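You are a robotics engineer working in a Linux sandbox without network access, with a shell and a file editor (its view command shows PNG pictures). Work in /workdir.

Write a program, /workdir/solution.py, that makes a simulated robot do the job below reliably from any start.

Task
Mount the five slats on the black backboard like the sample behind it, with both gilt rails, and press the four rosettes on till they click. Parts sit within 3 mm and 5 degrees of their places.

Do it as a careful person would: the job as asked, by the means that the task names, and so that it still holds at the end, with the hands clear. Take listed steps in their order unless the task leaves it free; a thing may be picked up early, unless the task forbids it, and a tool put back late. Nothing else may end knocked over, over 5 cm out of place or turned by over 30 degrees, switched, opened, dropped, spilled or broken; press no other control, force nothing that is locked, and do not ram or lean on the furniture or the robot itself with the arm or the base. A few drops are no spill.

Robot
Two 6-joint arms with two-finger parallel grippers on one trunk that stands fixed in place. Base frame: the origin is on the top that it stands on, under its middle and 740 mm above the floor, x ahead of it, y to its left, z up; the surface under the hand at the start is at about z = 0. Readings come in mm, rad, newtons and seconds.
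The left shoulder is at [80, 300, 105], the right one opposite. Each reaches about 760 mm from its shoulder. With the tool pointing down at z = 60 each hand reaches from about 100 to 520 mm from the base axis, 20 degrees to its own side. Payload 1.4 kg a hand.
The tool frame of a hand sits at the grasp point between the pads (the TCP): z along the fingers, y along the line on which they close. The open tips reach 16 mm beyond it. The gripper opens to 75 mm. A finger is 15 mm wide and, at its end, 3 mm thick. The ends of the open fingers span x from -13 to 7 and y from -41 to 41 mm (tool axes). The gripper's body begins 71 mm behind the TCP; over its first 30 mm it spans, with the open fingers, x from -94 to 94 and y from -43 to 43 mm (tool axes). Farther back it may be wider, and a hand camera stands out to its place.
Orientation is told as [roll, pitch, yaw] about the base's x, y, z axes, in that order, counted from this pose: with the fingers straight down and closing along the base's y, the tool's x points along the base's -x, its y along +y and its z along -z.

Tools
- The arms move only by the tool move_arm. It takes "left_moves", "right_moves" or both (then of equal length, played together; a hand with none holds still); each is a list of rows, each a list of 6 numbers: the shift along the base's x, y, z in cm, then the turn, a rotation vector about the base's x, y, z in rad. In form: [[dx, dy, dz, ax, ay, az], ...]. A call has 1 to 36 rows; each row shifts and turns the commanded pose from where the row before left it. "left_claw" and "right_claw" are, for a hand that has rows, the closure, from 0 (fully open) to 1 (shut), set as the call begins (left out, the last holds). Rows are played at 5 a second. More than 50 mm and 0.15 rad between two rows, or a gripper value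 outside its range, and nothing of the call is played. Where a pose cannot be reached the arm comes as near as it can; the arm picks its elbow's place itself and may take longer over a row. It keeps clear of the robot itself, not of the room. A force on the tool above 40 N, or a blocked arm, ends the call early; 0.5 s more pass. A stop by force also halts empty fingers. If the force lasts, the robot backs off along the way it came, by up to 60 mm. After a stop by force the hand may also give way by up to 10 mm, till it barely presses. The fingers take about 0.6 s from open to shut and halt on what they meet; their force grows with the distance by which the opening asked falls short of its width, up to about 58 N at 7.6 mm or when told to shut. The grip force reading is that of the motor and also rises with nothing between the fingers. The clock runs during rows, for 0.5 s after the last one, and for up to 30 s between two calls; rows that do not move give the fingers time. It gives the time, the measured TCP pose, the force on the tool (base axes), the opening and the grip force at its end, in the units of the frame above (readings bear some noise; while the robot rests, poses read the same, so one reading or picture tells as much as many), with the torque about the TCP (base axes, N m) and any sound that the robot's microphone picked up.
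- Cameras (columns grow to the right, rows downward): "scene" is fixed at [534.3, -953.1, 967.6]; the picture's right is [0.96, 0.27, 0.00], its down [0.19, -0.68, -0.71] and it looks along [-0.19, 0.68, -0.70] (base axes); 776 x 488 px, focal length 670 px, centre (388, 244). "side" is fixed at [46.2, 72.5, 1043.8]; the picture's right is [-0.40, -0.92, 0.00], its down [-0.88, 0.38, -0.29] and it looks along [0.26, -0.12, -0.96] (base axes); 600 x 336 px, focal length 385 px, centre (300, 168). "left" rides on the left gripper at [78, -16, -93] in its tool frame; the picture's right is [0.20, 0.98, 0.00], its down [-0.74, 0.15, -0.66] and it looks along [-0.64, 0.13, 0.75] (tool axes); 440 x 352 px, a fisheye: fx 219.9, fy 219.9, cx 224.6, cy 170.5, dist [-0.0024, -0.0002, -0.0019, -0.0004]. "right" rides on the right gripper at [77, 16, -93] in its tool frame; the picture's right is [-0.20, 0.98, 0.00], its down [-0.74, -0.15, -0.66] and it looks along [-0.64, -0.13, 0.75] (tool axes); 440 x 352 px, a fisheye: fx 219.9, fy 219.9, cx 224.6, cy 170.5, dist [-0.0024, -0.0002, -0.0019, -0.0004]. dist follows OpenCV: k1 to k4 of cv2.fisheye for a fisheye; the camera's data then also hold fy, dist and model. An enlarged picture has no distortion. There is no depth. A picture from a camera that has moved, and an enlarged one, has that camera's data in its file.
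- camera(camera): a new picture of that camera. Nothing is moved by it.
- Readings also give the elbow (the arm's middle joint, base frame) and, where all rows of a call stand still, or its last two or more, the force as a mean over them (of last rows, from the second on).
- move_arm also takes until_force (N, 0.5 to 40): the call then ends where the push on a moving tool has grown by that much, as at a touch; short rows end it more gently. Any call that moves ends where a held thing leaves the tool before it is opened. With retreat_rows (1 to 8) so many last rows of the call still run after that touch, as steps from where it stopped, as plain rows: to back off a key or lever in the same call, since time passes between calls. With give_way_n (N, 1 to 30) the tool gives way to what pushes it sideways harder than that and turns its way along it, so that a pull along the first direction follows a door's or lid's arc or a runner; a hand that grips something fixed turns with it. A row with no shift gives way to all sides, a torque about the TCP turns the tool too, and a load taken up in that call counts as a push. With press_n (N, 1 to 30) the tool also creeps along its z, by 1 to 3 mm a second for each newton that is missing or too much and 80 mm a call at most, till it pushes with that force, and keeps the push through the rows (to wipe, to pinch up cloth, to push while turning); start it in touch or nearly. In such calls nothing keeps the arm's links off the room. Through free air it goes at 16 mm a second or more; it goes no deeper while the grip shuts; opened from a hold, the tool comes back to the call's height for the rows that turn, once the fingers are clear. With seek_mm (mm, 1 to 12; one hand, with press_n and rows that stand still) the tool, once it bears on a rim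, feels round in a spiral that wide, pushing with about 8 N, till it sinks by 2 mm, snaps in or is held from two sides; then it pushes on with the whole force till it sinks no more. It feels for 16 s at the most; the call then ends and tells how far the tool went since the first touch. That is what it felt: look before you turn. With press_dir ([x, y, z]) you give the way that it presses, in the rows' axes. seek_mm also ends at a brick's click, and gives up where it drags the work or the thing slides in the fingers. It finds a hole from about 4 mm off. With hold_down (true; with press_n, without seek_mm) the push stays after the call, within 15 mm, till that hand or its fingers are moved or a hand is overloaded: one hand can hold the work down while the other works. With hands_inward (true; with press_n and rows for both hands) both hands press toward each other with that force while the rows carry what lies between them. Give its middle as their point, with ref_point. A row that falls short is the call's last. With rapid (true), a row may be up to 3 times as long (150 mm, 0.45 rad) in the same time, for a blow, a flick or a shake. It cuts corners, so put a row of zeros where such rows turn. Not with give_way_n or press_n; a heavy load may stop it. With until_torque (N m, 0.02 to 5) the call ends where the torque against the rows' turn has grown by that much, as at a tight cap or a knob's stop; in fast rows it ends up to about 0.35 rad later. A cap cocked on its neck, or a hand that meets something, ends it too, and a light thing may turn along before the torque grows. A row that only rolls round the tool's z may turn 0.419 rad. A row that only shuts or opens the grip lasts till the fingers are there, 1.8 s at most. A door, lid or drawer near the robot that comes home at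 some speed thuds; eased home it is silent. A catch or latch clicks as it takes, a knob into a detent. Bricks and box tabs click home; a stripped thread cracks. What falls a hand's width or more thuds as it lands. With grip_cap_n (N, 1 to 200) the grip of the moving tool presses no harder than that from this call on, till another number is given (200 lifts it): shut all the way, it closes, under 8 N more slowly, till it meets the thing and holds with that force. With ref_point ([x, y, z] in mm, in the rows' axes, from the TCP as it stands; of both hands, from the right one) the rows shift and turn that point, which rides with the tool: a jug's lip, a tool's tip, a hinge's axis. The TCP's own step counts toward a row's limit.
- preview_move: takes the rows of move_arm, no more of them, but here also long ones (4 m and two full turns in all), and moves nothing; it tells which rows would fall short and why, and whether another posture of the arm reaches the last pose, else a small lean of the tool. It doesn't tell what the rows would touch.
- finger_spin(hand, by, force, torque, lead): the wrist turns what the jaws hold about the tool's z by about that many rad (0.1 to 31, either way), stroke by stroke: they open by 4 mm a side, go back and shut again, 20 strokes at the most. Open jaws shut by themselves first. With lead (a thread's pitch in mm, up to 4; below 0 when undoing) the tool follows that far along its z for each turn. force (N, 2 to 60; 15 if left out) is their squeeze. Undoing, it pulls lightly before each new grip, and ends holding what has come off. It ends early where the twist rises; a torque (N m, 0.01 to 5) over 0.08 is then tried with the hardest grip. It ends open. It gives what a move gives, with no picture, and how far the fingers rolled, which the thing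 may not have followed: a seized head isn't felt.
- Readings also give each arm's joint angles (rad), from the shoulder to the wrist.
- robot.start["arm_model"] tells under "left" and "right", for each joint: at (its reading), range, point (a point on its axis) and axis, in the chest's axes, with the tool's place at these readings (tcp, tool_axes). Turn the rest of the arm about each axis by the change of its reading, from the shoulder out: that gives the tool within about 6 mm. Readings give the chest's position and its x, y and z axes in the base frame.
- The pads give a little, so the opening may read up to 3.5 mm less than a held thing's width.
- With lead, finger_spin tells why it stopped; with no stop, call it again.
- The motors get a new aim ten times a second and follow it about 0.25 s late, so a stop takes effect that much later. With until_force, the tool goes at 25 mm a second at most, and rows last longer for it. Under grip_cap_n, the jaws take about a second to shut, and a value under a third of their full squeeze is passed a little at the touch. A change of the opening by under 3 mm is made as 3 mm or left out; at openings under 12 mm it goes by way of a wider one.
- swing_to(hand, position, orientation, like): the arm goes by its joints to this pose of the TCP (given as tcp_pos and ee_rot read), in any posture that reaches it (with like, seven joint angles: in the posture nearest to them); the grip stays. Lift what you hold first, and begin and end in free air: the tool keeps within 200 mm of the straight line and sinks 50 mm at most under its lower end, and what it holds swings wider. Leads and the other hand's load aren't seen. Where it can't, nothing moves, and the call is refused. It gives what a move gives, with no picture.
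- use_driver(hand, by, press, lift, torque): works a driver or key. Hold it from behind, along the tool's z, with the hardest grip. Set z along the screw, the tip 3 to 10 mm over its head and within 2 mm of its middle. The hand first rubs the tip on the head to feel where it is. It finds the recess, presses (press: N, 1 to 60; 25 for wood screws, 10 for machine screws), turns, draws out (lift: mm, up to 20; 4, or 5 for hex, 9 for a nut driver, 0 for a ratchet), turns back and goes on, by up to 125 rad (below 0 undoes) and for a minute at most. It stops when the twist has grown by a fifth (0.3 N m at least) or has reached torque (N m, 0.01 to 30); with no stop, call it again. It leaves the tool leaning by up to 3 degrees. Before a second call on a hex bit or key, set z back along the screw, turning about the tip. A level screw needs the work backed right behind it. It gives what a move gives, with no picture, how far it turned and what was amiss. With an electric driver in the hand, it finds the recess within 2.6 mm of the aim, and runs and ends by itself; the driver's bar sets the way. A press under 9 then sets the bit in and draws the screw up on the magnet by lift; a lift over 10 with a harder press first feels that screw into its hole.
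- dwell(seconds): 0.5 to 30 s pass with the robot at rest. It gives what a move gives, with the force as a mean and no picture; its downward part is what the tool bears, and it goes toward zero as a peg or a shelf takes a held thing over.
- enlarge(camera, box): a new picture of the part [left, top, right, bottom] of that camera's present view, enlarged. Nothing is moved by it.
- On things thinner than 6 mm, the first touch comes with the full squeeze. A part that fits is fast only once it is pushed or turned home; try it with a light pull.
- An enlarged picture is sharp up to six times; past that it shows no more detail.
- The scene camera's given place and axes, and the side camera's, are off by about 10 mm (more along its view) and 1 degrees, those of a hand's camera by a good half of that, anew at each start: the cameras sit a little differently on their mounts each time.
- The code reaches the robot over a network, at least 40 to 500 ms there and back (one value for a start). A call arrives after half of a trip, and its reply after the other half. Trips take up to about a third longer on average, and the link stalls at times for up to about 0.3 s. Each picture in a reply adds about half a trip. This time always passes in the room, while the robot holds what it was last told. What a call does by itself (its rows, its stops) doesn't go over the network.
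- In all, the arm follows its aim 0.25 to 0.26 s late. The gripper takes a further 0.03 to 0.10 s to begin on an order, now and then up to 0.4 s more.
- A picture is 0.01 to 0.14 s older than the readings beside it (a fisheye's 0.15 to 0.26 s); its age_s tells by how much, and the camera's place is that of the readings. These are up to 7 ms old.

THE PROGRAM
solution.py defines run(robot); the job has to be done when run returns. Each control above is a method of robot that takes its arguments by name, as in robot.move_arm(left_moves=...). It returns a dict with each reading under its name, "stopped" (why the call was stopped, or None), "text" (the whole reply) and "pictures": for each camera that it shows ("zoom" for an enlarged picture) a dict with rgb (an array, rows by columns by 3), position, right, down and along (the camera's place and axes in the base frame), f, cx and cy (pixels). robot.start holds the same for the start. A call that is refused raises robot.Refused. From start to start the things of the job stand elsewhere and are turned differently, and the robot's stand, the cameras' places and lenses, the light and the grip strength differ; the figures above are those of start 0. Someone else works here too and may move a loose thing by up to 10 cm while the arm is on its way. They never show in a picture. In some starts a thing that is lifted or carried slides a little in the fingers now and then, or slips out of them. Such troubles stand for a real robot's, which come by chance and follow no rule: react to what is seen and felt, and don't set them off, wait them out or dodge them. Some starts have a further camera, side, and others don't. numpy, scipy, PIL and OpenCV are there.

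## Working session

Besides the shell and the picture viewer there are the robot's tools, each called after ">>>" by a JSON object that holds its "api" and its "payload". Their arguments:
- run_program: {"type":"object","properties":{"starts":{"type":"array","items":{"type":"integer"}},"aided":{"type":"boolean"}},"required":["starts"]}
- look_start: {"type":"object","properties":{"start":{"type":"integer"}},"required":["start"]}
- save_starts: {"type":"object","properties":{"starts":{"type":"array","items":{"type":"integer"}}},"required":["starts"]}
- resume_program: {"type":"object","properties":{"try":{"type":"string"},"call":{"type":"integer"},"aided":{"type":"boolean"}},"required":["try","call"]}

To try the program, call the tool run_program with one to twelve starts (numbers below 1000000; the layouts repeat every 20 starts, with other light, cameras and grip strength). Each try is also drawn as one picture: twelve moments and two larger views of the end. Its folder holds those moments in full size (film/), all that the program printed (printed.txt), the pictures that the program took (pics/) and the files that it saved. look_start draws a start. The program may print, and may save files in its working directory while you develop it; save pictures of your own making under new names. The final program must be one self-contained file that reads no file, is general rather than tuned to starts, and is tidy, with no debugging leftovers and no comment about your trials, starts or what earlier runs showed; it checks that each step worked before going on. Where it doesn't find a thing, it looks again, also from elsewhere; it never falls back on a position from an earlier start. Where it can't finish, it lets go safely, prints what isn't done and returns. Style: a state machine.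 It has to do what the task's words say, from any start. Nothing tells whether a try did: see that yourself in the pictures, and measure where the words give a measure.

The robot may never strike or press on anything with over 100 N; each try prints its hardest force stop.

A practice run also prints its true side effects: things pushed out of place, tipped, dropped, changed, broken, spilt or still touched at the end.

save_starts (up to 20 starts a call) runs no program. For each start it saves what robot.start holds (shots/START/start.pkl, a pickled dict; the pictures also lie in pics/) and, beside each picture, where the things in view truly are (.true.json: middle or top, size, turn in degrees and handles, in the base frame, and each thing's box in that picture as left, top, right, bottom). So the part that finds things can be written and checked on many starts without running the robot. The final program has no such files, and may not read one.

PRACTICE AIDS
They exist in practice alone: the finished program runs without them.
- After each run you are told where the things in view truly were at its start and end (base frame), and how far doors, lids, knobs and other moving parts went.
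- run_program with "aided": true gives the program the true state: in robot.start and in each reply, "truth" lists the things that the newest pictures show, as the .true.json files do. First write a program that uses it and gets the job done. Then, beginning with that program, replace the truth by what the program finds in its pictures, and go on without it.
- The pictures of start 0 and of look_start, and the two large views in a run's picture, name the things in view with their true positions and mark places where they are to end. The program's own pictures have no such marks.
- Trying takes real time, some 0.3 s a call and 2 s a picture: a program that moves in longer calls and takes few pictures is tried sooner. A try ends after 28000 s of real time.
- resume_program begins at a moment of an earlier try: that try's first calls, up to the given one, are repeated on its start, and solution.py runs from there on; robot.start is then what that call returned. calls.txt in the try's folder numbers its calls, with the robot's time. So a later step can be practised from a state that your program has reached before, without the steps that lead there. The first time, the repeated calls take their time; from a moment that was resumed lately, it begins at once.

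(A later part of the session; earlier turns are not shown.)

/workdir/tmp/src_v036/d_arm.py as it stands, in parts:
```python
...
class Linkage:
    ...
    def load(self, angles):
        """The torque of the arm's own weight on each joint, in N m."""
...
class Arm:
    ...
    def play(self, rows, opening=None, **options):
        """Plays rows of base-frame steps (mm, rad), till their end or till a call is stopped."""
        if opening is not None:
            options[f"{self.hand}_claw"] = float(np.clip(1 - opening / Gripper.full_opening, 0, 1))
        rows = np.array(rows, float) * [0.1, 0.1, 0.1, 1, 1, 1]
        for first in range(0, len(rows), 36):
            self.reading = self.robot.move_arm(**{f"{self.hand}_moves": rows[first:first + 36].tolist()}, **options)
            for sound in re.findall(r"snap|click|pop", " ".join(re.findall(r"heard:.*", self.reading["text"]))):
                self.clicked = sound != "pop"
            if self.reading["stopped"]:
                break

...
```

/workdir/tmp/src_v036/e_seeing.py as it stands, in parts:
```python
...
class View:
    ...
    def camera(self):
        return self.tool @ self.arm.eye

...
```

>>> {"api": "run_program", "payload": {"starts": [1842,1864,1888,1910,1932,1955,1976,1997,2019,2021]}}

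```text
start 1842: the program ran to its end; ended at 4115 s after 1691 calls; force stops 0; side effects: sp rosette1 on the floor; picture: runs/037_start1842/film.png
truly, at the start (base frame, mm): small red slat middle [266.0, -260.0, 6.0], turned -93.0 degrees; small blue slat middle [240.0, 266.0, 6.0], turned -87.0 degrees; small purple slat middle [280.0, -191.0, 6.0], turned -87.0 degrees; small green slat middle [220.0, 432.0, 6.0], turned -89.0 degrees; small orange slat middle [311.0, 354.0, 6.0], turned -97.0 degrees; gilt rail middle [450.0, 219.0, 6.0], turned -85.0 degrees; gilt rail middle [432.0, -144.0, 6.0], turned -91.0 degrees; red rosette middle [594.0, 230.0, 9.0], turned -112.0 degrees; red rosette middle [526.0, 299.0, 9.0], turned -44.0 degrees; red rosette middle [573.0, -181.0, 9.0], turned 107.0 degrees; red rosette middle [528.0, -230.0, 9.0], turned 79.0 degrees; brass thumb nut middle [414.0, -378.0, 8.0], turned 90.0 degrees; medium butterfly key middle [319.0, -377.0, 11.0], turned -86.0 degrees; brass thumb nut middle [414.0, -441.0, 8.0], turned 90.0 degrees; pale batten middle [264.0, -443.0, 9.0], turned -89.0 degrees; large butterfly key middle [214.0, -377.0, 11.0], turned -95.0 degrees
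truly, at the end (base frame, mm): small red slat middle [268.0, 145.0, 28.0], turned -90.0 degrees; small blue slat middle [274.0, 92.0, 29.0], turned -90.0 degrees; small purple slat middle [278.0, 38.0, 31.0], turned -90.0 degrees; small green slat middle [274.0, -16.0, 33.0], turned -90.0 degrees; small orange slat middle [268.0, -70.0, 34.0], turned -90.0 degrees; gilt rail middle [295.0, 37.0, 43.0], turned -90.0 degrees; gilt rail middle [200.0, 38.0, 43.0], turned -90.0 degrees; red rosette middle [295.0, 186.0, 53.0], turned -103.0 degrees; red rosette middle [295.0, -110.0, 62.0], turned 105.0 degrees; red rosette middle [200.0, -110.0, 62.0], turned 149.0 degrees; large butterfly key middle [214.0, -377.0, 11.0], turned -95.0 degrees; medium butterfly key middle [319.0, -377.0, 11.0], turned -86.0 degrees; pale batten middle [264.0, -443.0, 9.0], turned -89.0 degrees; brass thumb nut middle [414.0, -378.0, 8.0], turned 90.0 degrees; brass thumb nut middle [414.0, -441.0, 8.0], turned 90.0 degrees; thick white washer middle [424.0, -503.0, 4.0], turned 90.0 degrees
Not done: one rosette is not mounted.

start 1864: the program ran to its end; ended at 1468 s after 575 calls; force stops 0; side effects: none; picture: runs/037_start1864/film.png
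truly, at the start (base frame, mm): small red slat middle [335.0, -380.0, 6.0], turned -94.0 degrees; small blue slat middle [252.0, 145.0, 6.0], turned -94.0 degrees; small purple slat middle [352.0, -280.0, 6.0], turned -91.0 degrees; small green slat middle [263.0, 307.0, 6.0], turned -95.0 degrees; small orange slat middle [222.0, 225.0, 6.0], turned -87.0 degrees; gilt rail middle [477.0, 125.0, 6.0], turned -90.0 degrees; gilt rail middle [484.0, -248.0, 6.0], turned -90.0 degrees; red rosette middle [603.0, 154.0, 9.0], turned -62.0 degrees; red rosette middle [615.0, 210.0, 9.0], turned 115.0 degrees; red rosette middle [557.0, -279.0, 9.0], turned 91.0 degrees; red rosette middle [614.0, -261.0, 9.0], turned 121.0 degrees; medium butterfly key middle [369.0, -477.0, 11.0], turned -86.0 degrees; brass thumb nut middle [464.0, -478.0, 8.0], turned 90.0 degrees; large butterfly key middle [264.0, -477.0, 11.0], turned -95.0 degrees; black backboard middle [329.0, -62.0, 29.0], turned -90.0 degrees; brass thumb nut middle [464.0, -541.0, 8.0], turned 90.0 degrees
truly, at the end (base frame, mm): small red slat middle [317.0, 46.0, 26.0], turned -90.0 degrees; small blue slat middle [322.0, -8.0, 26.0], turned -90.0 degrees; small purple slat middle [326.0, -62.0, 26.0], turned -90.0 degrees; small green slat middle [322.0, -116.0, 26.0], turned -90.0 degrees; small orange slat middle [316.0, -170.0, 26.0], turned -90.0 degrees; gilt rail middle [248.0, -61.0, 38.0], turned -90.0 degrees; gilt rail middle [343.0, -63.0, 38.0], turned -90.0 degrees; red rosette middle [344.0, 86.0, 53.0], turned 117.0 degrees; red rosette middle [343.0, -210.0, 53.0], turned 54.0 degrees; red rosette middle [249.0, 86.0, 53.0], turned 150.0 degrees; red rosette middle [248.0, -210.0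, 53.0], turned -45.0 degrees; large butterfly key middle [264.0, -477.0, 11.0], turned -95.0 degrees; medium butterfly key middle [369.0, -477.0, 11.0], turned -86.0 degrees; pale batten middle [314.0, -543.0, 9.0], turned -89.0 degrees; brass thumb nut middle [464.0, -478.0, 8.0], turned 90.0 degrees; brass thumb nut middle [464.0, -541.0, 8.0], turned 90.0 degrees

start 1888: the program ran to its end; ended at 1069 s after 435 calls; force stops 0; side effects: none; picture: runs/037_start1888/film.png
truly, at the start (base frame, mm): small red slat middle [287.0, -383.0, 6.0], turned -73.0 degrees; small blue slat middle [313.0, 176.0, 6.0], turned -91.0 degrees; small purple slat middle [287.0, -284.0, 6.0], turned -91.0 degrees; small green slat middle [323.0, 314.0, 6.0], turned -87.0 degrees; small orange slat middle [238.0, 238.0, 6.0], turned -89.0 degrees; gilt rail middle [493.0, 151.0, 6.0], turned -85.0 degrees; gilt rail middle [497.0, -245.0, 6.0], turned -90.0 degrees; red rosette middle [590.0, 132.0, 9.0], turned 106.0 degrees; red rosette middle [576.0, 184.0, 9.0], turned -3.0 degrees; red rosette middle [440.0, -356.0, 9.0], turned 102.0 degrees; red rosette middle [585.0, -354.0, 9.0], turned -29.0 degrees; medium butterfly key middle [369.0, -477.0, 11.0], turned -86.0 degrees; brass thumb nut middle [464.0, -478.0, 8.0], turned 90.0 degrees; large butterfly key middle [264.0, -477.0, 11.0], turned -95.0 degrees; black backboard middle [329.0, -62.0, 29.0], turned -90.0 degrees; brass thumb nut middle [464.0, -541.0, 8.0], turned 90.0 degrees
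truly, at the end (base frame, mm): small red slat middle [317.0, 46.0, 26.0], turned -90.0 degrees; small blue slat middle [323.0, -8.0, 26.0], turned -90.0 degrees; small purple slat middle [328.0, -61.0, 26.0], turned -90.0 degrees; small green slat middle [323.0, -116.0, 26.0], turned -90.0 degrees; small orange slat middle [318.0, -170.0, 26.0], turned -90.0 degrees; gilt rail middle [250.0, -61.0, 38.0], turned -90.0 degrees; gilt rail middle [345.0, -62.0, 38.0], turned -90.0 degrees; red rosette middle [250.0, -210.0, 53.0], turned 105.0 degrees; red rosette middle [249.0, 86.0, 53.0], turned 14.0 degrees; red rosette middle [345.0, -210.0, 53.0], turned 103.0 degrees; red rosette middle [344.0, 86.0, 53.0], turned 32.0 degrees; large butterfly key middle [264.0, -477.0, 11.0], turned -95.0 degrees; medium butterfly key middle [369.0, -477.0, 11.0], turned -86.0 degrees; pale batten middle [314.0, -543.0, 9.0], turned -89.0 degrees; brass thumb nut middle [464.0, -478.0, 8.0], turned 90.0 degrees; brass thumb nut middle [464.0, -541.0, 8.0], turned 90.0 degrees

start 1910: the program ran to its end; ended at 1148 s after 443 calls; force stops 0; side effects: none; picture: runs/037_start1910/film.png
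truly, at the start (base frame, mm): small red slat middle [310.0, -219.0, 6.0], turned -97.0 degrees; small blue slat middle [322.0, 302.0, 6.0], turned -93.0 degrees; small purple slat middle [257.0, -139.0, 6.0], turned -87.0 degrees; small green slat middle [297.0, 463.0, 6.0], turned -96.0 degrees; small orange slat middle [277.0, 368.0, 6.0], turned -93.0 degrees; gilt rail middle [501.0, 322.0, 6.0], turned -94.0 degrees; gilt rail middle [492.0, -121.0, 6.0], turned -90.0 degrees; red rosette middle [453.0, 425.0, 9.0], turned 99.0 degrees; red rosette middle [559.0, 340.0, 9.0], turned 107.0 degrees; red rosette middle [632.0, -111.0, 9.0], turned 68.0 degrees; red rosette middle [552.0, -164.0, 9.0], turned -14.0 degrees; medium butterfly key middle [369.0, -327.0, 11.0], turned -86.0 degrees; brass thumb nut middle [464.0, -328.0, 8.0], turned 90.0 degrees; brass thumb nut middle [464.0, -391.0, 8.0], turned 90.0 degrees; pale batten middle [314.0, -393.0, 9.0], turned -89.0 degrees; large butterfly key middle [264.0, -327.0, 11.0], turned -95.0 degrees
truly, at the end (base frame, mm): small red slat middle [318.0, 196.0, 26.0], turned -90.0 degrees; small blue slat middle [323.0, 142.0, 26.0], turned -90.0 degrees; small purple slat middle [328.0, 88.0, 26.0], turned -90.0 degrees; small green slat middle [324.0, 35.0, 26.0], turned -90.0 degrees; small orange slat middle [318.0, -20.0, 26.0], turned -89.0 degrees; gilt rail middle [345.0, 88.0, 38.0], turned -90.0 degrees; gilt rail middle [250.0, 87.0, 38.0], turned -90.0 degrees; red rosette middle [344.0, 236.0, 53.0], turned 101.0 degrees; red rosette middle [250.0, -60.0, 53.0], turned 45.0 degrees; red rosette middle [249.0, 236.0, 53.0], turned 163.0 degrees; red rosette middle [345.0, -60.0, 53.0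], turned -14.0 degrees; large butterfly key middle [264.0, -327.0, 11.0], turned -95.0 degrees; medium butterfly key middle [369.0, -327.0, 11.0], turned -86.0 degrees; pale batten middle [314.0, -393.0, 9.0], turned -89.0 degrees; brass thumb nut middle [464.0, -328.0, 8.0], turned 90.0 degrees; brass thumb nut middle [464.0, -391.0, 8.0], turned 90.0 degrees

start 1932: the program ran to its end; ended at 1168 s after 509 calls; force stops 0; side effects: none; picture: runs/037_start1932/film.png
truly, at the start (base frame, mm): small red slat middle [236.0, -227.0, 6.0], turned -80.0 degrees; small blue slat middle [267.0, 304.0, 6.0], turned -85.0 degrees; small purple slat middle [284.0, -138.0, 6.0], turned -95.0 degrees; small green slat middle [308.0, 465.0, 6.0], turned -82.0 degrees; small orange slat middle [378.0, 383.0, 6.0], turned -83.0 degrees; gilt rail middle [497.0, 266.0, 6.0], turned -90.0 degrees; gilt rail middle [491.0, -69.0, 6.0], turned -83.0 degrees; red rosette middle [564.0, 290.0, 9.0], turned 65.0 degrees; red rosette middle [449.0, 293.0, 9.0], turned 86.0 degrees; red rosette middle [588.0, -158.0, 9.0], turned 73.0 degrees; red rosette middle [562.0, -212.0, 9.0], turned 90.0 degrees; medium butterfly key middle [369.0, -327.0, 11.0], turned -86.0 degrees; brass thumb nut middle [464.0, -328.0, 8.0], turned 90.0 degrees; brass thumb nut middle [464.0, -391.0, 8.0], turned 90.0 degrees; pale batten middle [314.0, -393.0, 9.0], turned -89.0 degrees; large butterfly key middle [264.0, -327.0, 11.0], turned -95.0 degrees
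truly, at the end (base frame, mm): small red slat middle [317.0, 196.0, 26.0], turned -90.0 degrees; small blue slat middle [323.0, 143.0, 26.0], turned -89.0 degrees; small purple slat middle [327.0, 89.0, 26.0], turned -90.0 degrees; small green slat middle [324.0, 34.0, 26.0], turned -90.0 degrees; small orange slat middle [317.0, -19.0, 26.0], turned -90.0 degrees; gilt rail middle [250.0, 88.0, 38.0], turned -90.0 degrees; gilt rail middle [345.0, 89.0, 38.0], turned -90.0 degrees; red rosette middle [345.0, 237.0, 53.0], turned -5.0 degrees; red rosette middle [250.0, -60.0, 53.0], turned 59.0 degrees; red rosette middle [345.0, -59.0, 53.0], turned 90.0 degrees; large butterfly key middle [264.0, -327.0, 11.0], turned -95.0 degrees; medium butterfly key middle [369.0, -327.0, 11.0], turned -86.0 degrees; pale batten middle [314.0, -393.0, 9.0], turned -89.0 degrees; brass thumb nut middle [464.0, -328.0, 8.0], turned 90.0 degrees; brass thumb nut middle [464.0, -391.0, 8.0], turned 90.0 degrees; thick white washer middle [474.0, -453.0, 4.0], turned 90.0 degrees

start 1955: the program ran to its end; ended at 1137 s after 459 calls; force stops 0; side effects: none; picture: runs/037_start1955/film.png
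truly, at the start (base frame, mm): small red slat middle [246.0, -234.0, 6.0], turned -83.0 degrees; small blue slat middle [294.0, 303.0, 6.0], turned -96.0 degrees; small purple slat middle [325.0, -143.0, 6.0], turned 98.0 degrees; small green slat middle [320.0, 459.0, 6.0], turned 91.0 degrees; small orange slat middle [264.0, 387.0, 6.0], turned -100.0 degrees; gilt rail middle [479.0, 249.0, 6.0], turned -92.0 degrees; gilt rail middle [506.0, -97.0, 6.0], turned -89.0 degrees; red rosette middle [568.0, 314.0, 9.0], turned 103.0 degrees; red rosette middle [582.0, 390.0, 9.0], turned 76.0 degrees; red rosette middle [566.0, -105.0, 9.0], turned 73.0 degrees; red rosette middle [570.0, -203.0, 9.0], turned 117.0 degrees; medium butterfly key middle [369.0, -327.0, 11.0], turned -86.0 degrees; brass thumb nut middle [464.0, -328.0, 8.0], turned 90.0 degrees; brass thumb nut middle [464.0, -391.0, 8.0], turned 90.0 degrees; pale batten middle [314.0, -393.0, 9.0], turned -89.0 degrees; large butterfly key middle [264.0, -327.0, 11.0], turned -95.0 degrees
truly, at the end (base frame, mm): small red slat middle [317.0, 196.0, 26.0], turned -90.0 degrees; small blue slat middle [323.0, 142.0, 26.0], turned -90.0 degrees; small purple slat middle [327.0, 88.0, 26.0], turned -90.0 degrees; small green slat middle [323.0, 34.0, 26.0], turned -90.0 degrees; small orange slat middle [317.0, -20.0, 26.0], turned -90.0 degrees; gilt rail middle [250.0, 89.0, 38.0], turned -90.0 degrees; gilt rail middle [345.0, 88.0, 38.0], turned -90.0 degrees; red rosette middle [249.0, -60.0, 53.0], turned 44.0 degrees; red rosette middle [345.0, 236.0, 53.0], turned 60.0 degrees; red rosette middle [250.0, 236.0, 53.0], turned 86.0 degrees; red rosette middle [344.0, -60.0, 53.0], turned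 117.0 degrees; large butterfly key middle [264.0, -327.0, 11.0], turned -95.0 degrees; medium butterfly key middle [369.0, -327.0, 11.0], turned -86.0 degrees; pale batten middle [314.0, -393.0, 9.0], turned -89.0 degrees; brass thumb nut middle [464.0, -328.0, 8.0], turned 90.0 degrees; brass thumb nut middle [464.0, -391.0, 8.0], turned 90.0 degrees

start 1976: the program ran to its end; ended at 1049 s after 422 calls; force stops 0; side effects: none; picture: runs/037_start1976/film.png
truly, at the start (base frame, mm): small red slat middle [251.0, -301.0, 6.0], turned -78.0 degrees; small blue slat middle [279.0, 259.0, 6.0], turned -93.0 degrees; small purple slat middle [274.0, -184.0, 6.0], turned -86.0 degrees; small green slat middle [243.0, 411.0, 6.0], turned -89.0 degrees; small orange slat middle [210.0, 337.0, 6.0], turned -91.0 degrees; gilt rail middle [442.0, 214.0, 6.0], turned -89.0 degrees; gilt rail middle [433.0, -171.0, 6.0], turned -96.0 degrees; red rosette middle [523.0, 252.0, 9.0], turned 119.0 degrees; red rosette middle [627.0, 261.0, 9.0], turned 119.0 degrees; red rosette middle [532.0, -208.0, 9.0], turned 78.0 degrees; red rosette middle [494.0, -303.0, 9.0], turned 86.0 degrees; brass thumb nut middle [414.0, -378.0, 8.0], turned 90.0 degrees; medium butterfly key middle [319.0, -377.0, 11.0], turned -86.0 degrees; brass thumb nut middle [414.0, -441.0, 8.0], turned 90.0 degrees; pale batten middle [264.0, -443.0, 9.0], turned -89.0 degrees; large butterfly key middle [214.0, -377.0, 11.0], turned -95.0 degrees
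truly, at the end (base frame, mm): small red slat middle [267.0, 146.0, 26.0], turned -90.0 degrees; small blue slat middle [273.0, 92.0, 26.0], turned -90.0 degrees; small purple slat middle [277.0, 38.0, 26.0], turned -90.0 degrees; small green slat middle [273.0, -16.0, 26.0], turned -90.0 degrees; small orange slat middle [267.0, -70.0, 26.0], turned -90.0 degrees; gilt rail middle [294.0, 38.0, 38.0], turned -90.0 degrees; gilt rail middle [199.0, 38.0, 38.0], turned -90.0 degrees; red rosette middle [199.0, -110.0, 53.0], turned 43.0 degrees; red rosette middle [294.0, 186.0, 53.0], turned 119.0 degrees; red rosette middle [199.0, 186.0, 53.0], turned 61.0 degrees; red rosette middle [294.0, -110.0, 53.0], turned 25.0 degrees; large butterfly key middle [214.0, -377.0, 11.0], turned -95.0 degrees; medium butterfly key middle [319.0, -377.0, 11.0], turned -86.0 degrees; pale batten middle [264.0, -443.0, 9.0], turned -89.0 degrees; brass thumb nut middle [414.0, -378.0, 8.0], turned 90.0 degrees; brass thumb nut middle [414.0, -441.0, 8.0], turned 90.0 degrees

start 1997: the program ran to its end; ended at 1127 s after 455 calls; force stops 0; side effects: none; picture: runs/037_start1997/film.png
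truly, at the start (base frame, mm): small red slat middle [231.0, -394.0, 6.0], turned -70.0 degrees; small blue slat middle [196.0, 143.0, 6.0], turned -88.0 degrees; small purple slat middle [308.0, -286.0, 6.0], turned -85.0 degrees; small green slat middle [232.0, 307.0, 6.0], turned -86.0 degrees; small orange slat middle [284.0, 206.0, 6.0], turned -92.0 degrees; gilt rail middle [429.0, 104.0, 6.0], turned -88.0 degrees; gilt rail middle [449.0, -257.0, 6.0], turned -86.0 degrees; red rosette middle [477.0, 79.0, 9.0], turned -27.0 degrees; red rosette middle [484.0, 199.0, 9.0], turned 80.0 degrees; red rosette middle [532.0, -265.0, 9.0], turned -66.0 degrees; red rosette middle [588.0, -286.0, 9.0], turned 97.0 degrees; brass thumb nut middle [414.0, -478.0, 8.0], turned 90.0 degrees; medium butterfly key middle [319.0, -477.0, 11.0], turned -86.0 degrees; brass thumb nut middle [414.0, -541.0, 8.0], turned 90.0 degrees; large butterfly key middle [214.0, -477.0, 11.0], turned -95.0 degrees; black backboard middle [279.0, -62.0, 29.0], turned -90.0 degrees
truly, at the end (base frame, mm): small red slat middle [266.0, 46.0, 26.0], turned -90.0 degrees; small blue slat middle [272.0, -8.0, 26.0], turned -90.0 degrees; small purple slat middle [276.0, -62.0, 26.0], turned -90.0 degrees; small green slat middle [272.0, -116.0, 26.0], turned -90.0 degrees; small orange slat middle [267.0, -170.0, 26.0], turned -90.0 degrees; gilt rail middle [200.0, -62.0, 38.0], turned -90.0 degrees; gilt rail middle [294.0, -62.0, 38.0], turned -90.0 degrees; red rosette middle [199.0, -210.0, 53.0], turned -25.0 degrees; red rosette middle [294.0, 86.0, 53.0], turned 79.0 degrees; red rosette middle [294.0, -210.0, 53.0], turned -66.0 degrees; red rosette middle [199.0, 86.0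, 53.0], turned 175.0 degrees; large butterfly key middle [214.0, -477.0, 11.0], turned -95.0 degrees; medium butterfly key middle [319.0, -477.0, 11.0], turned -86.0 degrees; pale batten middle [264.0, -543.0, 9.0], turned -89.0 degrees; brass thumb nut middle [414.0, -478.0, 8.0], turned 90.0 degrees; brass thumb nut middle [414.0, -541.0, 8.0], turned 90.0 degrees

start 2019: the program ran to its end; ended at 948 s after 392 calls; force stops 0; side effects: none; picture: runs/037_start2019/film.png
truly, at the start (base frame, mm): small red slat middle [376.0, -346.0, 6.0], turned -90.0 degrees; small blue slat middle [310.0, 211.0, 6.0], turned -80.0 degrees; small purple slat middle [254.0, -239.0, 6.0], turned -98.0 degrees; small green slat middle [289.0, 357.0, 6.0], turned -84.0 degrees; small orange slat middle [310.0, 290.0, 6.0], turned -90.0 degrees; gilt rail middle [483.0, 187.0, 6.0], turned -87.0 degrees; gilt rail middle [502.0, -177.0, 6.0], turned -89.0 degrees; red rosette middle [593.0, 201.0, 9.0], turned 104.0 degrees; red rosette middle [434.0, 291.0, 9.0], turned 99.0 degrees; red rosette middle [444.0, -234.0, 9.0], turned 116.0 degrees; red rosette middle [555.0, -304.0, 9.0], turned 129.0 degrees; medium butterfly key middle [369.0, -427.0, 11.0], turned -86.0 degrees; brass thumb nut middle [464.0, -428.0, 8.0], turned 90.0 degrees; large butterfly key middle [264.0, -427.0, 11.0], turned -95.0 degrees; brass thumb nut middle [464.0, -491.0, 8.0], turned 90.0 degrees; pale batten middle [314.0, -493.0, 9.0], turned -89.0 degrees
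truly, at the end (base frame, mm): small red slat middle [316.0, 96.0, 26.0], turned -90.0 degrees; small blue slat middle [322.0, 42.0, 26.0], turned -89.0 degrees; small purple slat middle [327.0, -12.0, 26.0], turned -90.0 degrees; small green slat middle [323.0, -66.0, 26.0], turned -90.0 degrees; small orange slat middle [317.0, -119.0, 26.0], turned -90.0 degrees; gilt rail middle [249.0, -12.0, 38.0], turned -90.0 degrees; gilt rail middle [343.0, -12.0, 38.0], turned -90.0 degrees; red rosette middle [249.0, -160.0, 53.0], turned 44.0 degrees; red rosette middle [343.0, 136.0, 53.0], turned 70.0 degrees; red rosette middle [344.0, -160.0, 53.0], turned 115.0 degrees; red rosette middle [248.0, 136.0, 53.0], turned -168.0 degrees; large butterfly key middle [264.0, -427.0, 11.0], turned -95.0 degrees; medium butterfly key middle [369.0, -427.0, 11.0], turned -86.0 degrees; pale batten middle [314.0, -493.0, 9.0], turned -89.0 degrees; brass thumb nut middle [464.0, -428.0, 8.0], turned 90.0 degrees; brass thumb nut middle [464.0, -491.0, 8.0], turned 90.0 degrees

start 2021: the program ran to its end; ended at 961 s after 377 calls; force stops 0; side effects: none; picture: runs/037_start2021/film.png
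truly, at the start (base frame, mm): small red slat middle [325.0, -271.0, 6.0], turned -85.0 degrees; small blue slat middle [237.0, 253.0, 6.0], turned -88.0 degrees; small purple slat middle [263.0, -180.0, 6.0], turned -98.0 degrees; small green slat middle [265.0, 415.0, 6.0], turned -94.0 degrees; small orange slat middle [282.0, 325.0, 6.0], turned -95.0 degrees; gilt rail middle [428.0, 224.0, 6.0], turned -90.0 degrees; gilt rail middle [447.0, -140.0, 6.0], turned -90.0 degrees; red rosette middle [553.0, 230.0, 9.0], turned 64.0 degrees; red rosette middle [480.0, 280.0, 9.0], turned 122.0 degrees; red rosette middle [572.0, -179.0, 9.0], turned 116.0 degrees; red rosette middle [545.0, -234.0, 9.0], turned 108.0 degrees; brass thumb nut middle [414.0, -378.0, 8.0], turned 90.0 degrees; medium butterfly key middle [319.0, -377.0, 11.0], turned -86.0 degrees; brass thumb nut middle [414.0, -441.0, 8.0], turned 90.0 degrees; pale batten middle [264.0, -443.0, 9.0], turned -89.0 degrees; large butterfly key middle [214.0, -377.0, 11.0], turned -95.0 degrees
truly, at the end (base frame, mm): small red slat middle [267.0, 146.0, 26.0], turned -90.0 degrees; small blue slat middle [272.0, 92.0, 26.0], turned -90.0 degrees; small purple slat middle [277.0, 38.0, 26.0], turned -90.0 degrees; small green slat middle [273.0, -16.0, 26.0], turned -90.0 degrees; small orange slat middle [267.0, -70.0, 26.0], turned -90.0 degrees; gilt rail middle [199.0, 38.0, 38.0], turned -90.0 degrees; gilt rail middle [294.0, 38.0, 38.0], turned -90.0 degrees; red rosette middle [199.0, 186.0, 53.0], turned 64.0 degrees; red rosette middle [294.0, 186.0, 53.0], turned 45.0 degrees; red rosette middle [199.0, -110.0, 53.0], turned 116.0 degrees; red rosette middle [294.0, -110.0, 53.0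], turned 107.0 degrees; large butterfly key middle [214.0, -377.0, 11.0], turned -95.0 degrees; medium butterfly key middle [319.0, -377.0, 11.0], turned -86.0 degrees; pale batten middle [264.0, -443.0, 9.0], turned -89.0 degrees; brass thumb nut middle [414.0, -378.0, 8.0], turned 90.0 degrees; brass thumb nut middle [414.0, -441.0, 8.0], turned 90.0 degrees
```

View /workdir/runs/037_start1842/film.png

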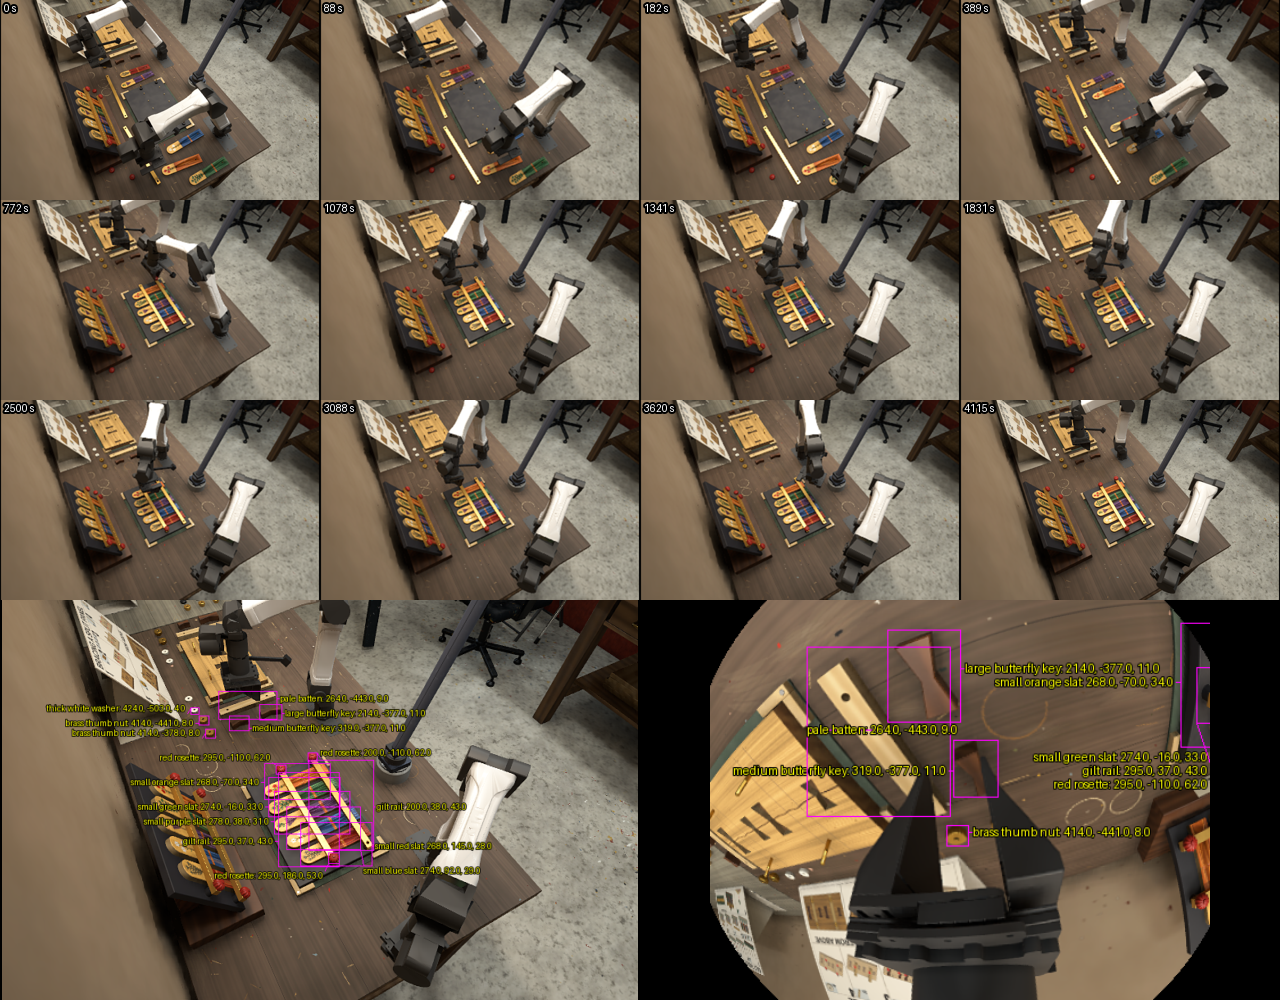

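```bash
cd /workdir; ls runs/037_start1842 runs/037_start1842/film; ls runs/037_start1842/pics | wc -l; ls runs/037_start1842/pics | grep png | sort -n | tail -3; cat runs/037_start1842/pics/005_left.json | head -c 900; echo; ls runs/037_start1932/pics | grep png | sort -n | tail -4
```

```text
runs/037_start1842:
calls.txt
film
film.png
pics
printed.txt
solution.py

runs/037_start1842/film:
00_0s.png
01_88s.png
02_182s.png
03_389s.png
04_772s.png
05_1078s.png
06_1341s.png
07_1831s.png
08_2500s.png
09_3088s.png
10_3620s.png
11_4115s.png
1690
1764_zoom.png
1768_right.png
1769_zoom.png
{"position": [165.6, 5.2, 196.4], "right": [-0.2001, 0.9796, -0.0181], "down": [0.6787, 0.1518, 0.7185], "along": [0.7066, 0.1314, -0.6953], "f": 219.9, "cx": 224.6, "cy": 170.5, "fy": 219.9, "dist": [-0.0024, -0.0002, -0.0019, -0.0004], "model": "fisheye", "age_s": 0.218}
557_right.png
558_zoom.png
561_left.png
563_left.png
```

```bash
cd /workdir && cat tmp/m.py; python - <<'E'
import json,glob,os
d='runs/037_start1842'
calls=[l.split() for l in open(d+'/calls.txt')]
cam=[c for c in calls if c[3] in('camera','enlarge')]
pics=sorted([f for f in os.listdir(d+'/pics') if f.endswith('png') and not f.startswith('000')],key=lambda f:int(f.split('_')[0]))
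print(len(cam),len(pics))
for c,p in zip(cam,pics):
    if 640<float(c[1])<1250 and 'zoom' not in p:
        j=json.load(open(d+'/pics/'+p[:-3]+'json'));print(c[0],c[1],p,j['position'])
E
```

```text
import sys,cv2,numpy as np
# usage: m.py out cols scale files...
out=sys.argv[1];cols=int(sys.argv[2]);sc=float(sys.argv[3]);g=[cv2.imread(f) for f in sys.argv[4:]]
g=[cv2.resize(i,None,fx=sc,fy=sc,interpolation=cv2.INTER_AREA if sc<1 else cv2.INTER_CUBIC) for i in g]
H=max(i.shape[0] for i in g);W=max(i.shape[1] for i in g);R=(len(g)+cols-1)//cols
o=np.zeros((R*H,cols*W,3),np.uint8)
for j,i in enumerate(g):
    i=i.copy();cv2.putText(i,sys.argv[4+j].split('/')[-1][:-4],(3,14),0,0.5,(0,255,255),1)
    o[j//cols*H:j//cols*H+i.shape[0],j%cols*W:j%cols*W+i.shape[1]]=i
cv2.imwrite(out,o)
841 841
244 645.9 288_left.png [417.3, 377.2, 137.2]
248 652.8 293_left.png [418.2, 376.9, 109.7]
254 665.4 299_left.png [274.7, 196.7, 180.8]
258 671.4 303_left.png [279.2, 197.4, 169.1]
262 677.3 307_left.png [279.0, 196.4, 169.9]
266 683.2 311_left.png [277.5, 196.5, 169.0]
270 688.9 316_left.png [277.0, 196.7, 166.9]
274 697.0 320_left.png [276.9, 197.2, 143.1]
279 701.8 325_left.png [277.6, 197.3, 167.3]
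284 711.7 330_left.png [164.8, 89.4, 199.9]
287 725.4 334_left.png [426.4, 281.5, 128.3]
290 732.2 337_left.png [433.0, 282.0, 95.9]
296 747.9 343_left.png [155.8, -21.3, 168.9]
299 753.7 346_left.png [159.1, -20.8, 156.1]
302 772.4 350_left.png [155.5, -22.3, 148.9]
309 786.1 357_left.png [156.2, -20.2, 166.5]
312 791.8 360_left.png [157.5, -21.2, 157.0]
315 797.5 363_left.png [155.0, -20.5, 155.3]
318 816.3 367_left.png [154.4, -20.2, 148.3]
325 830.1 374_left.png [154.4, -20.5, 170.0]
328 835.8 377_left.png [155.9, -25.0, 157.7]
331 841.2 380_left.png [157.4, -23.7, 157.0]
334 846.8 383_left.png [158.6, -23.1, 155.8]
337 852.3 386_left.png [158.4, -23.9, 161.7]
340 871.4 390_left.png [155.3, -25.8, 143.1]
347 917.4 398_left.png [154.6, -27.5, 113.2]
354 940.0 405_right.png [134.9, -49.1, 193.0]
357 946.6 408_right.png [134.5, -47.5, 161.4]
366 980.4 418_right.png [124.8, -46.7, 191.9]
369 986.3 421_right.png [132.4, -53.1, 182.6]
372 992.0 424_right.png [136.8, -53.6, 177.2]
375 997.5 427_right.png [139.8, -53.8, 177.5]
378 1003.1 430_right.png [141.7, -54.5, 178.6]
383 1013.3 435_right.png [151.9, -45.4, 205.9]
386 1022.0 439_right.png [119.9, -64.1, 196.9]
389 1028.7 442_right.png [121.5, -63.9, 166.8]
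392 1034.3 445_right.png [120.5, -67.7, 167.2]
397 1045.0 450_right.png [211.5, -84.1, 182.8]
400 1050.8 453_right.png [213.9, -86.9, 169.6]
403 1056.2 456_right.png [213.1, -85.4, 169.5]
406 1061.8 459_right.png [213.4, -89.3, 169.0]
409 1067.3 462_right.png [211.2, -84.5, 167.9]
412 1072.8 465_right.png [210.2, -82.8, 166.9]
416 1095.4 470_right.png [210.2, -85.8, 166.5]
422 1106.9 476_right.png [208.2, -81.6, 172.9]
425 1112.5 479_right.png [206.9, -81.0, 166.7]
428 1118.1 482_right.png [210.0, -85.4, 166.0]
431 1123.6 485_right.png [209.8, -88.2, 166.9]
434 1129.3 488_right.png [207.6, -85.3, 165.1]
437 1134.9 491_right.png [207.5, -84.3, 164.4]
441 1157.4 496_right.png [206.5, -86.8, 163.7]
447 1169.1 502_right.png [203.2, -82.0, 171.9]
450 1174.8 505_right.png [203.9, -82.1, 164.0]
453 1180.4 508_right.png [205.4, -85.1, 163.9]
456 1186.0 511_right.png [203.5, -82.9, 162.1]
459 1191.6 514_right.png [202.5, -81.2, 163.3]
462 1197.1 518_right.png [203.7, -83.3, 163.3]
465 1214.9 521_right.png [203.0, -84.7, 163.0]
471 1226.3 527_right.png [203.6, -82.3, 169.9]
474 1232.1 530_right.png [200.9, -87.2, 162.7]
477 1237.6 533_right.png [202.4, -85.5, 162.7]
480 1243.1 536_right.png [203.7, -90.0, 163.5]
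483 1248.6 539_right.png [202.4, -85.4, 161.3]
```

```bash
cd /workdir/runs/037_start1842/pics && python ../../../tmp/m.py ../../../tmp/o.png 4 0.95 337_left.png 343_left.png 350_left.png 367_left.png 386_left.png 390_left.png 398_left.png 405_right.png 408_right.png 418_right.png 430_right.png 435_right.png 439_right.png 445_right.png 450_right.png 470_right.png; sed -n 290,400p ../calls.txt | tr '\n' ';' | sed 's/ s / /g; s/move_arm/mv/g; s/camera/cam/g;s/enlarge/z/g'
```

```text
290 732.2 cam;291 732.5 z;292 734.2 mv;293 737.4 mv;294 745.4 mv;295 747.7 mv;296 747.9 cam;297 748.2 z;298 753.5 mv;299 753.7 cam;300 754.0 z;301 772.2 mv;302 772.4 cam;303 772.8 z;304 774.4 mv;305 776.3 mv;306 778.3 mv;307 780.3 mv;308 785.9 mv;309 786.1 cam;310 786.4 z;311 791.6 mv;312 791.8 cam;313 792.1 z;314 797.2 mv;315 797.5 cam;316 797.8 z;317 816.1 mv;318 816.3 cam;319 816.7 z;320 818.2 mv;321 820.1 mv;322 822.2 mv;323 824.2 mv;324 829.8 mv;325 830.1 cam;326 830.4 z;327 835.5 mv;328 835.8 cam;329 836.0 z;330 841.0 mv;331 841.2 cam;332 841.5 z;333 846.6 mv;334 846.8 cam;335 847.1 z;336 852.1 mv;337 852.3 cam;338 852.7 z;339 871.2 mv;340 871.4 cam;341 871.8 z;342 888.9 mv;343 905.9 mv;344 913.8 mv;345 915.1 mv;346 917.2 mv;347 917.4 cam;348 917.8 z;349 921.8 mv;350 923.6 mv;351 930.5 mv;352 938.6 mv;353 939.8 mv;354 940.0 cam;355 940.4 z;356 946.4 mv;357 946.6 cam;358 947.0 z;359 948.7 mv;360 950.9 mv;361 952.9 mv;362 959.9 mv;363 966.8 mv;364 974.1 mv;365 980.2 mv;366 980.4 cam;367 980.7 z;368 986.0 mv;369 986.3 cam;370 986.6 z;371 991.8 mv;372 992.0 cam;373 992.3 z;374 997.3 mv;375 997.5 cam;376 997.8 z;377 1002.9 mv;378 1003.1 cam;379 1003.4 z;380 1009.4 mv;381 1011.0 mv;382 1013.1 mv;383 1013.3 cam;384 1013.8 z;385 1021.8 mv;386 1022.0 cam;387 1022.4 z;388 1028.4 mv;389 1028.7 cam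;390 1029.0 z;391 1034.0 mv;392 1034.3 cam;393 1034.6 z;394 1036.3 mv;395 1038.4 mv;396 1044.7 mv;397 1045.0 cam;398 1045.3 z;399 1050.5 mv;400 1050.8 cam;
```

View /workdir/tmp/o.png

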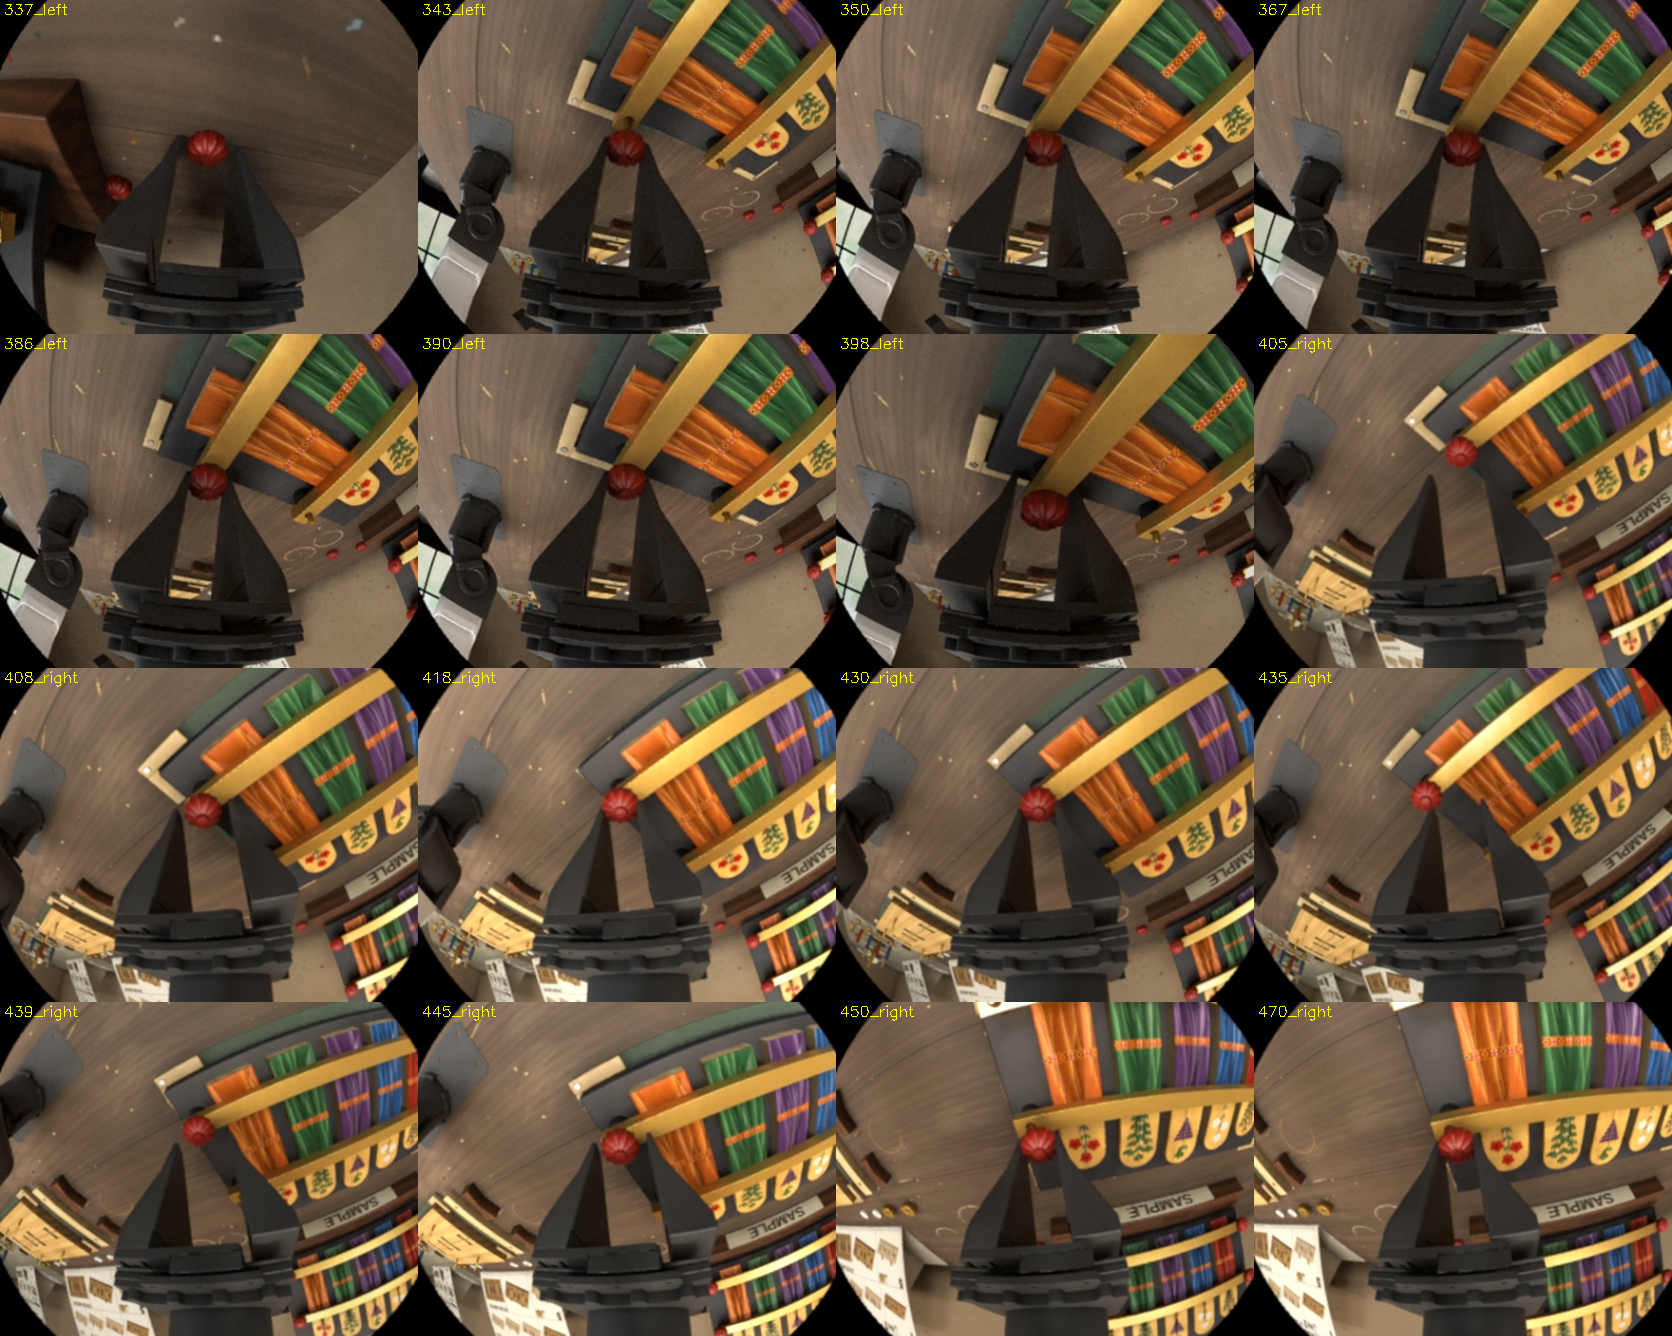

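```bash
cd /workdir && cp solution.py tmp/final_v037.py && cat > solution.py <<'E'
def run(robot):
    s = robot.start
    print(s.get("stopped"))
    print("\n".join(l for l in s["text"].split("\n") if not l.startswith(("right_", "chest", "left_elbow", "left_joint"))))
    r = robot.camera(camera="left")
    for t in r.get("truth", []) if isinstance(r.get("truth"), list) else [r.get("truth")]:
        if "rosette" in str(t) or "rail" in str(t):
            print(str(t)[:150])
E
```

```text
(no output)
```

>>> {"api": "resume_program", "payload": {"try": "037_start1842", "call": 301, "aided": true}}

```text
start 1842: the program ran to its end; ended at 773 s after 1 calls; force stops 0; side effects: sp rosette1 is still touched; picture: runs/038_start1842/film.png
truly, at the start (base frame, mm): small red slat middle [266.0, -260.0, 6.0], turned -93.0 degrees; small blue slat middle [240.0, 266.0, 6.0], turned -87.0 degrees; small purple slat middle [280.0, -191.0, 6.0], turned -87.0 degrees; small green slat middle [220.0, 432.0, 6.0], turned -89.0 degrees; small orange slat middle [311.0, 354.0, 6.0], turned -97.0 degrees; gilt rail middle [450.0, 219.0, 6.0], turned -85.0 degrees; gilt rail middle [432.0, -144.0, 6.0], turned -91.0 degrees; red rosette middle [594.0, 230.0, 9.0], turned -112.0 degrees; red rosette middle [526.0, 299.0, 9.0], turned -44.0 degrees; red rosette middle [573.0, -181.0, 9.0], turned 107.0 degrees; red rosette middle [528.0, -230.0, 9.0], turned 79.0 degrees; brass thumb nut middle [414.0, -378.0, 8.0], turned 90.0 degrees; medium butterfly key middle [319.0, -377.0, 11.0], turned -86.0 degrees; brass thumb nut middle [414.0, -441.0, 8.0], turned 90.0 degrees; pale batten middle [264.0, -443.0, 9.0], turned -89.0 degrees; large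 butterfly key middle [214.0, -377.0, 11.0], turned -95.0 degrees
truly, at the end (base frame, mm): small red slat middle [267.0, 145.0, 26.0], turned -90.0 degrees; small blue slat middle [273.0, 92.0, 26.0], turned -90.0 degrees; small purple slat middle [277.0, 38.0, 26.0], turned -90.0 degrees; small green slat middle [273.0, -16.0, 26.0], turned -90.0 degrees; small orange slat middle [267.0, -70.0, 26.0], turned -90.0 degrees; gilt rail middle [294.0, 37.0, 38.0], turned -90.0 degrees; gilt rail middle [199.0, 38.0, 38.0], turned -90.0 degrees; red rosette middle [594.0, 230.0, 9.0], turned -112.0 degrees; red rosette middle [201.0, -109.0, 62.0], turned -118.0 degrees; red rosette middle [573.0, -181.0, 9.0], turned 107.0 degrees; red rosette middle [528.0, -230.0, 9.0], turned 79.0 degrees; large butterfly key middle [214.0, -377.0, 11.0], turned -95.0 degrees; medium butterfly key middle [319.0, -377.0, 11.0], turned -86.0 degrees; pale batten middle [264.0, -443.0, 9.0], turned -89.0 degrees; black backboard middle [279.0, 38.0, 29.0], turned -90.0 degrees; brass thumb nut middle [414.0, -378.0, 8.0], turned 90.0 degrees
None
time_s: 772.2
left_tcp_pos: [197.6, -109.8, 73.6]
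left_ee_rot: [-0.028, -0.215, -1.258]
left_ft_force: [-0.5, 2.2, 10.6]
left_mean force: [-0.45, 2.14, 9.91]
left_ft_torque: [0.13, 0.04, -0.03]
left_width: 22.3
left_grip_force: 53.4
left joints allow a turn about the tool's z of: [2.094, -2.094]
the left tool went since the first touch: [0.0, -0.3, -0.1]
{'name': 'gilt rail', 'centre': [294.0, 37.0, 38.0], 'size': [320.0, 16.0, 12.0], 'yaw': -90.0, 'tilt': 0, 'foot_top_z': [32.0, 44.0]}
{'name': 'gilt rail', 'centre': [199.0, 38.0, 38.0], 'size': [320.0, 16.0, 12.0], 'yaw': -90.0, 'tilt': 0, 'foot_top_z': [32.0, 44.0]}
{'name': 'red rosette', 'centre': [594.0, 230.0, 9.0], 'size': [24.0, 24.0, 17.0], 'yaw': -112.0, 'tilt': 0, 'foot_top_z': [0.0, 17.0]}
{'name': 'red rosette', 'centre': [201.0, -109.0, 62.0], 'size': [24.0, 24.0, 17.0], 'yaw': -118.0, 'tilt': 1, 'foot_top_z': [53.0, 70.0]}
{'name': 'red rosette', 'centre': [573.0, -181.0, 9.0], 'size': [24.0, 24.0, 17.0], 'yaw': 107.0, 'tilt': 0, 'foot_top_z': [0.0, 17.0]}
{'name': 'red rosette', 'centre': [528.0, -230.0, 9.0], 'size': [24.0, 24.0, 17.0], 'yaw': 79.0, 'tilt': 0, 'foot_top_z': [0.0, 17.0]}
```

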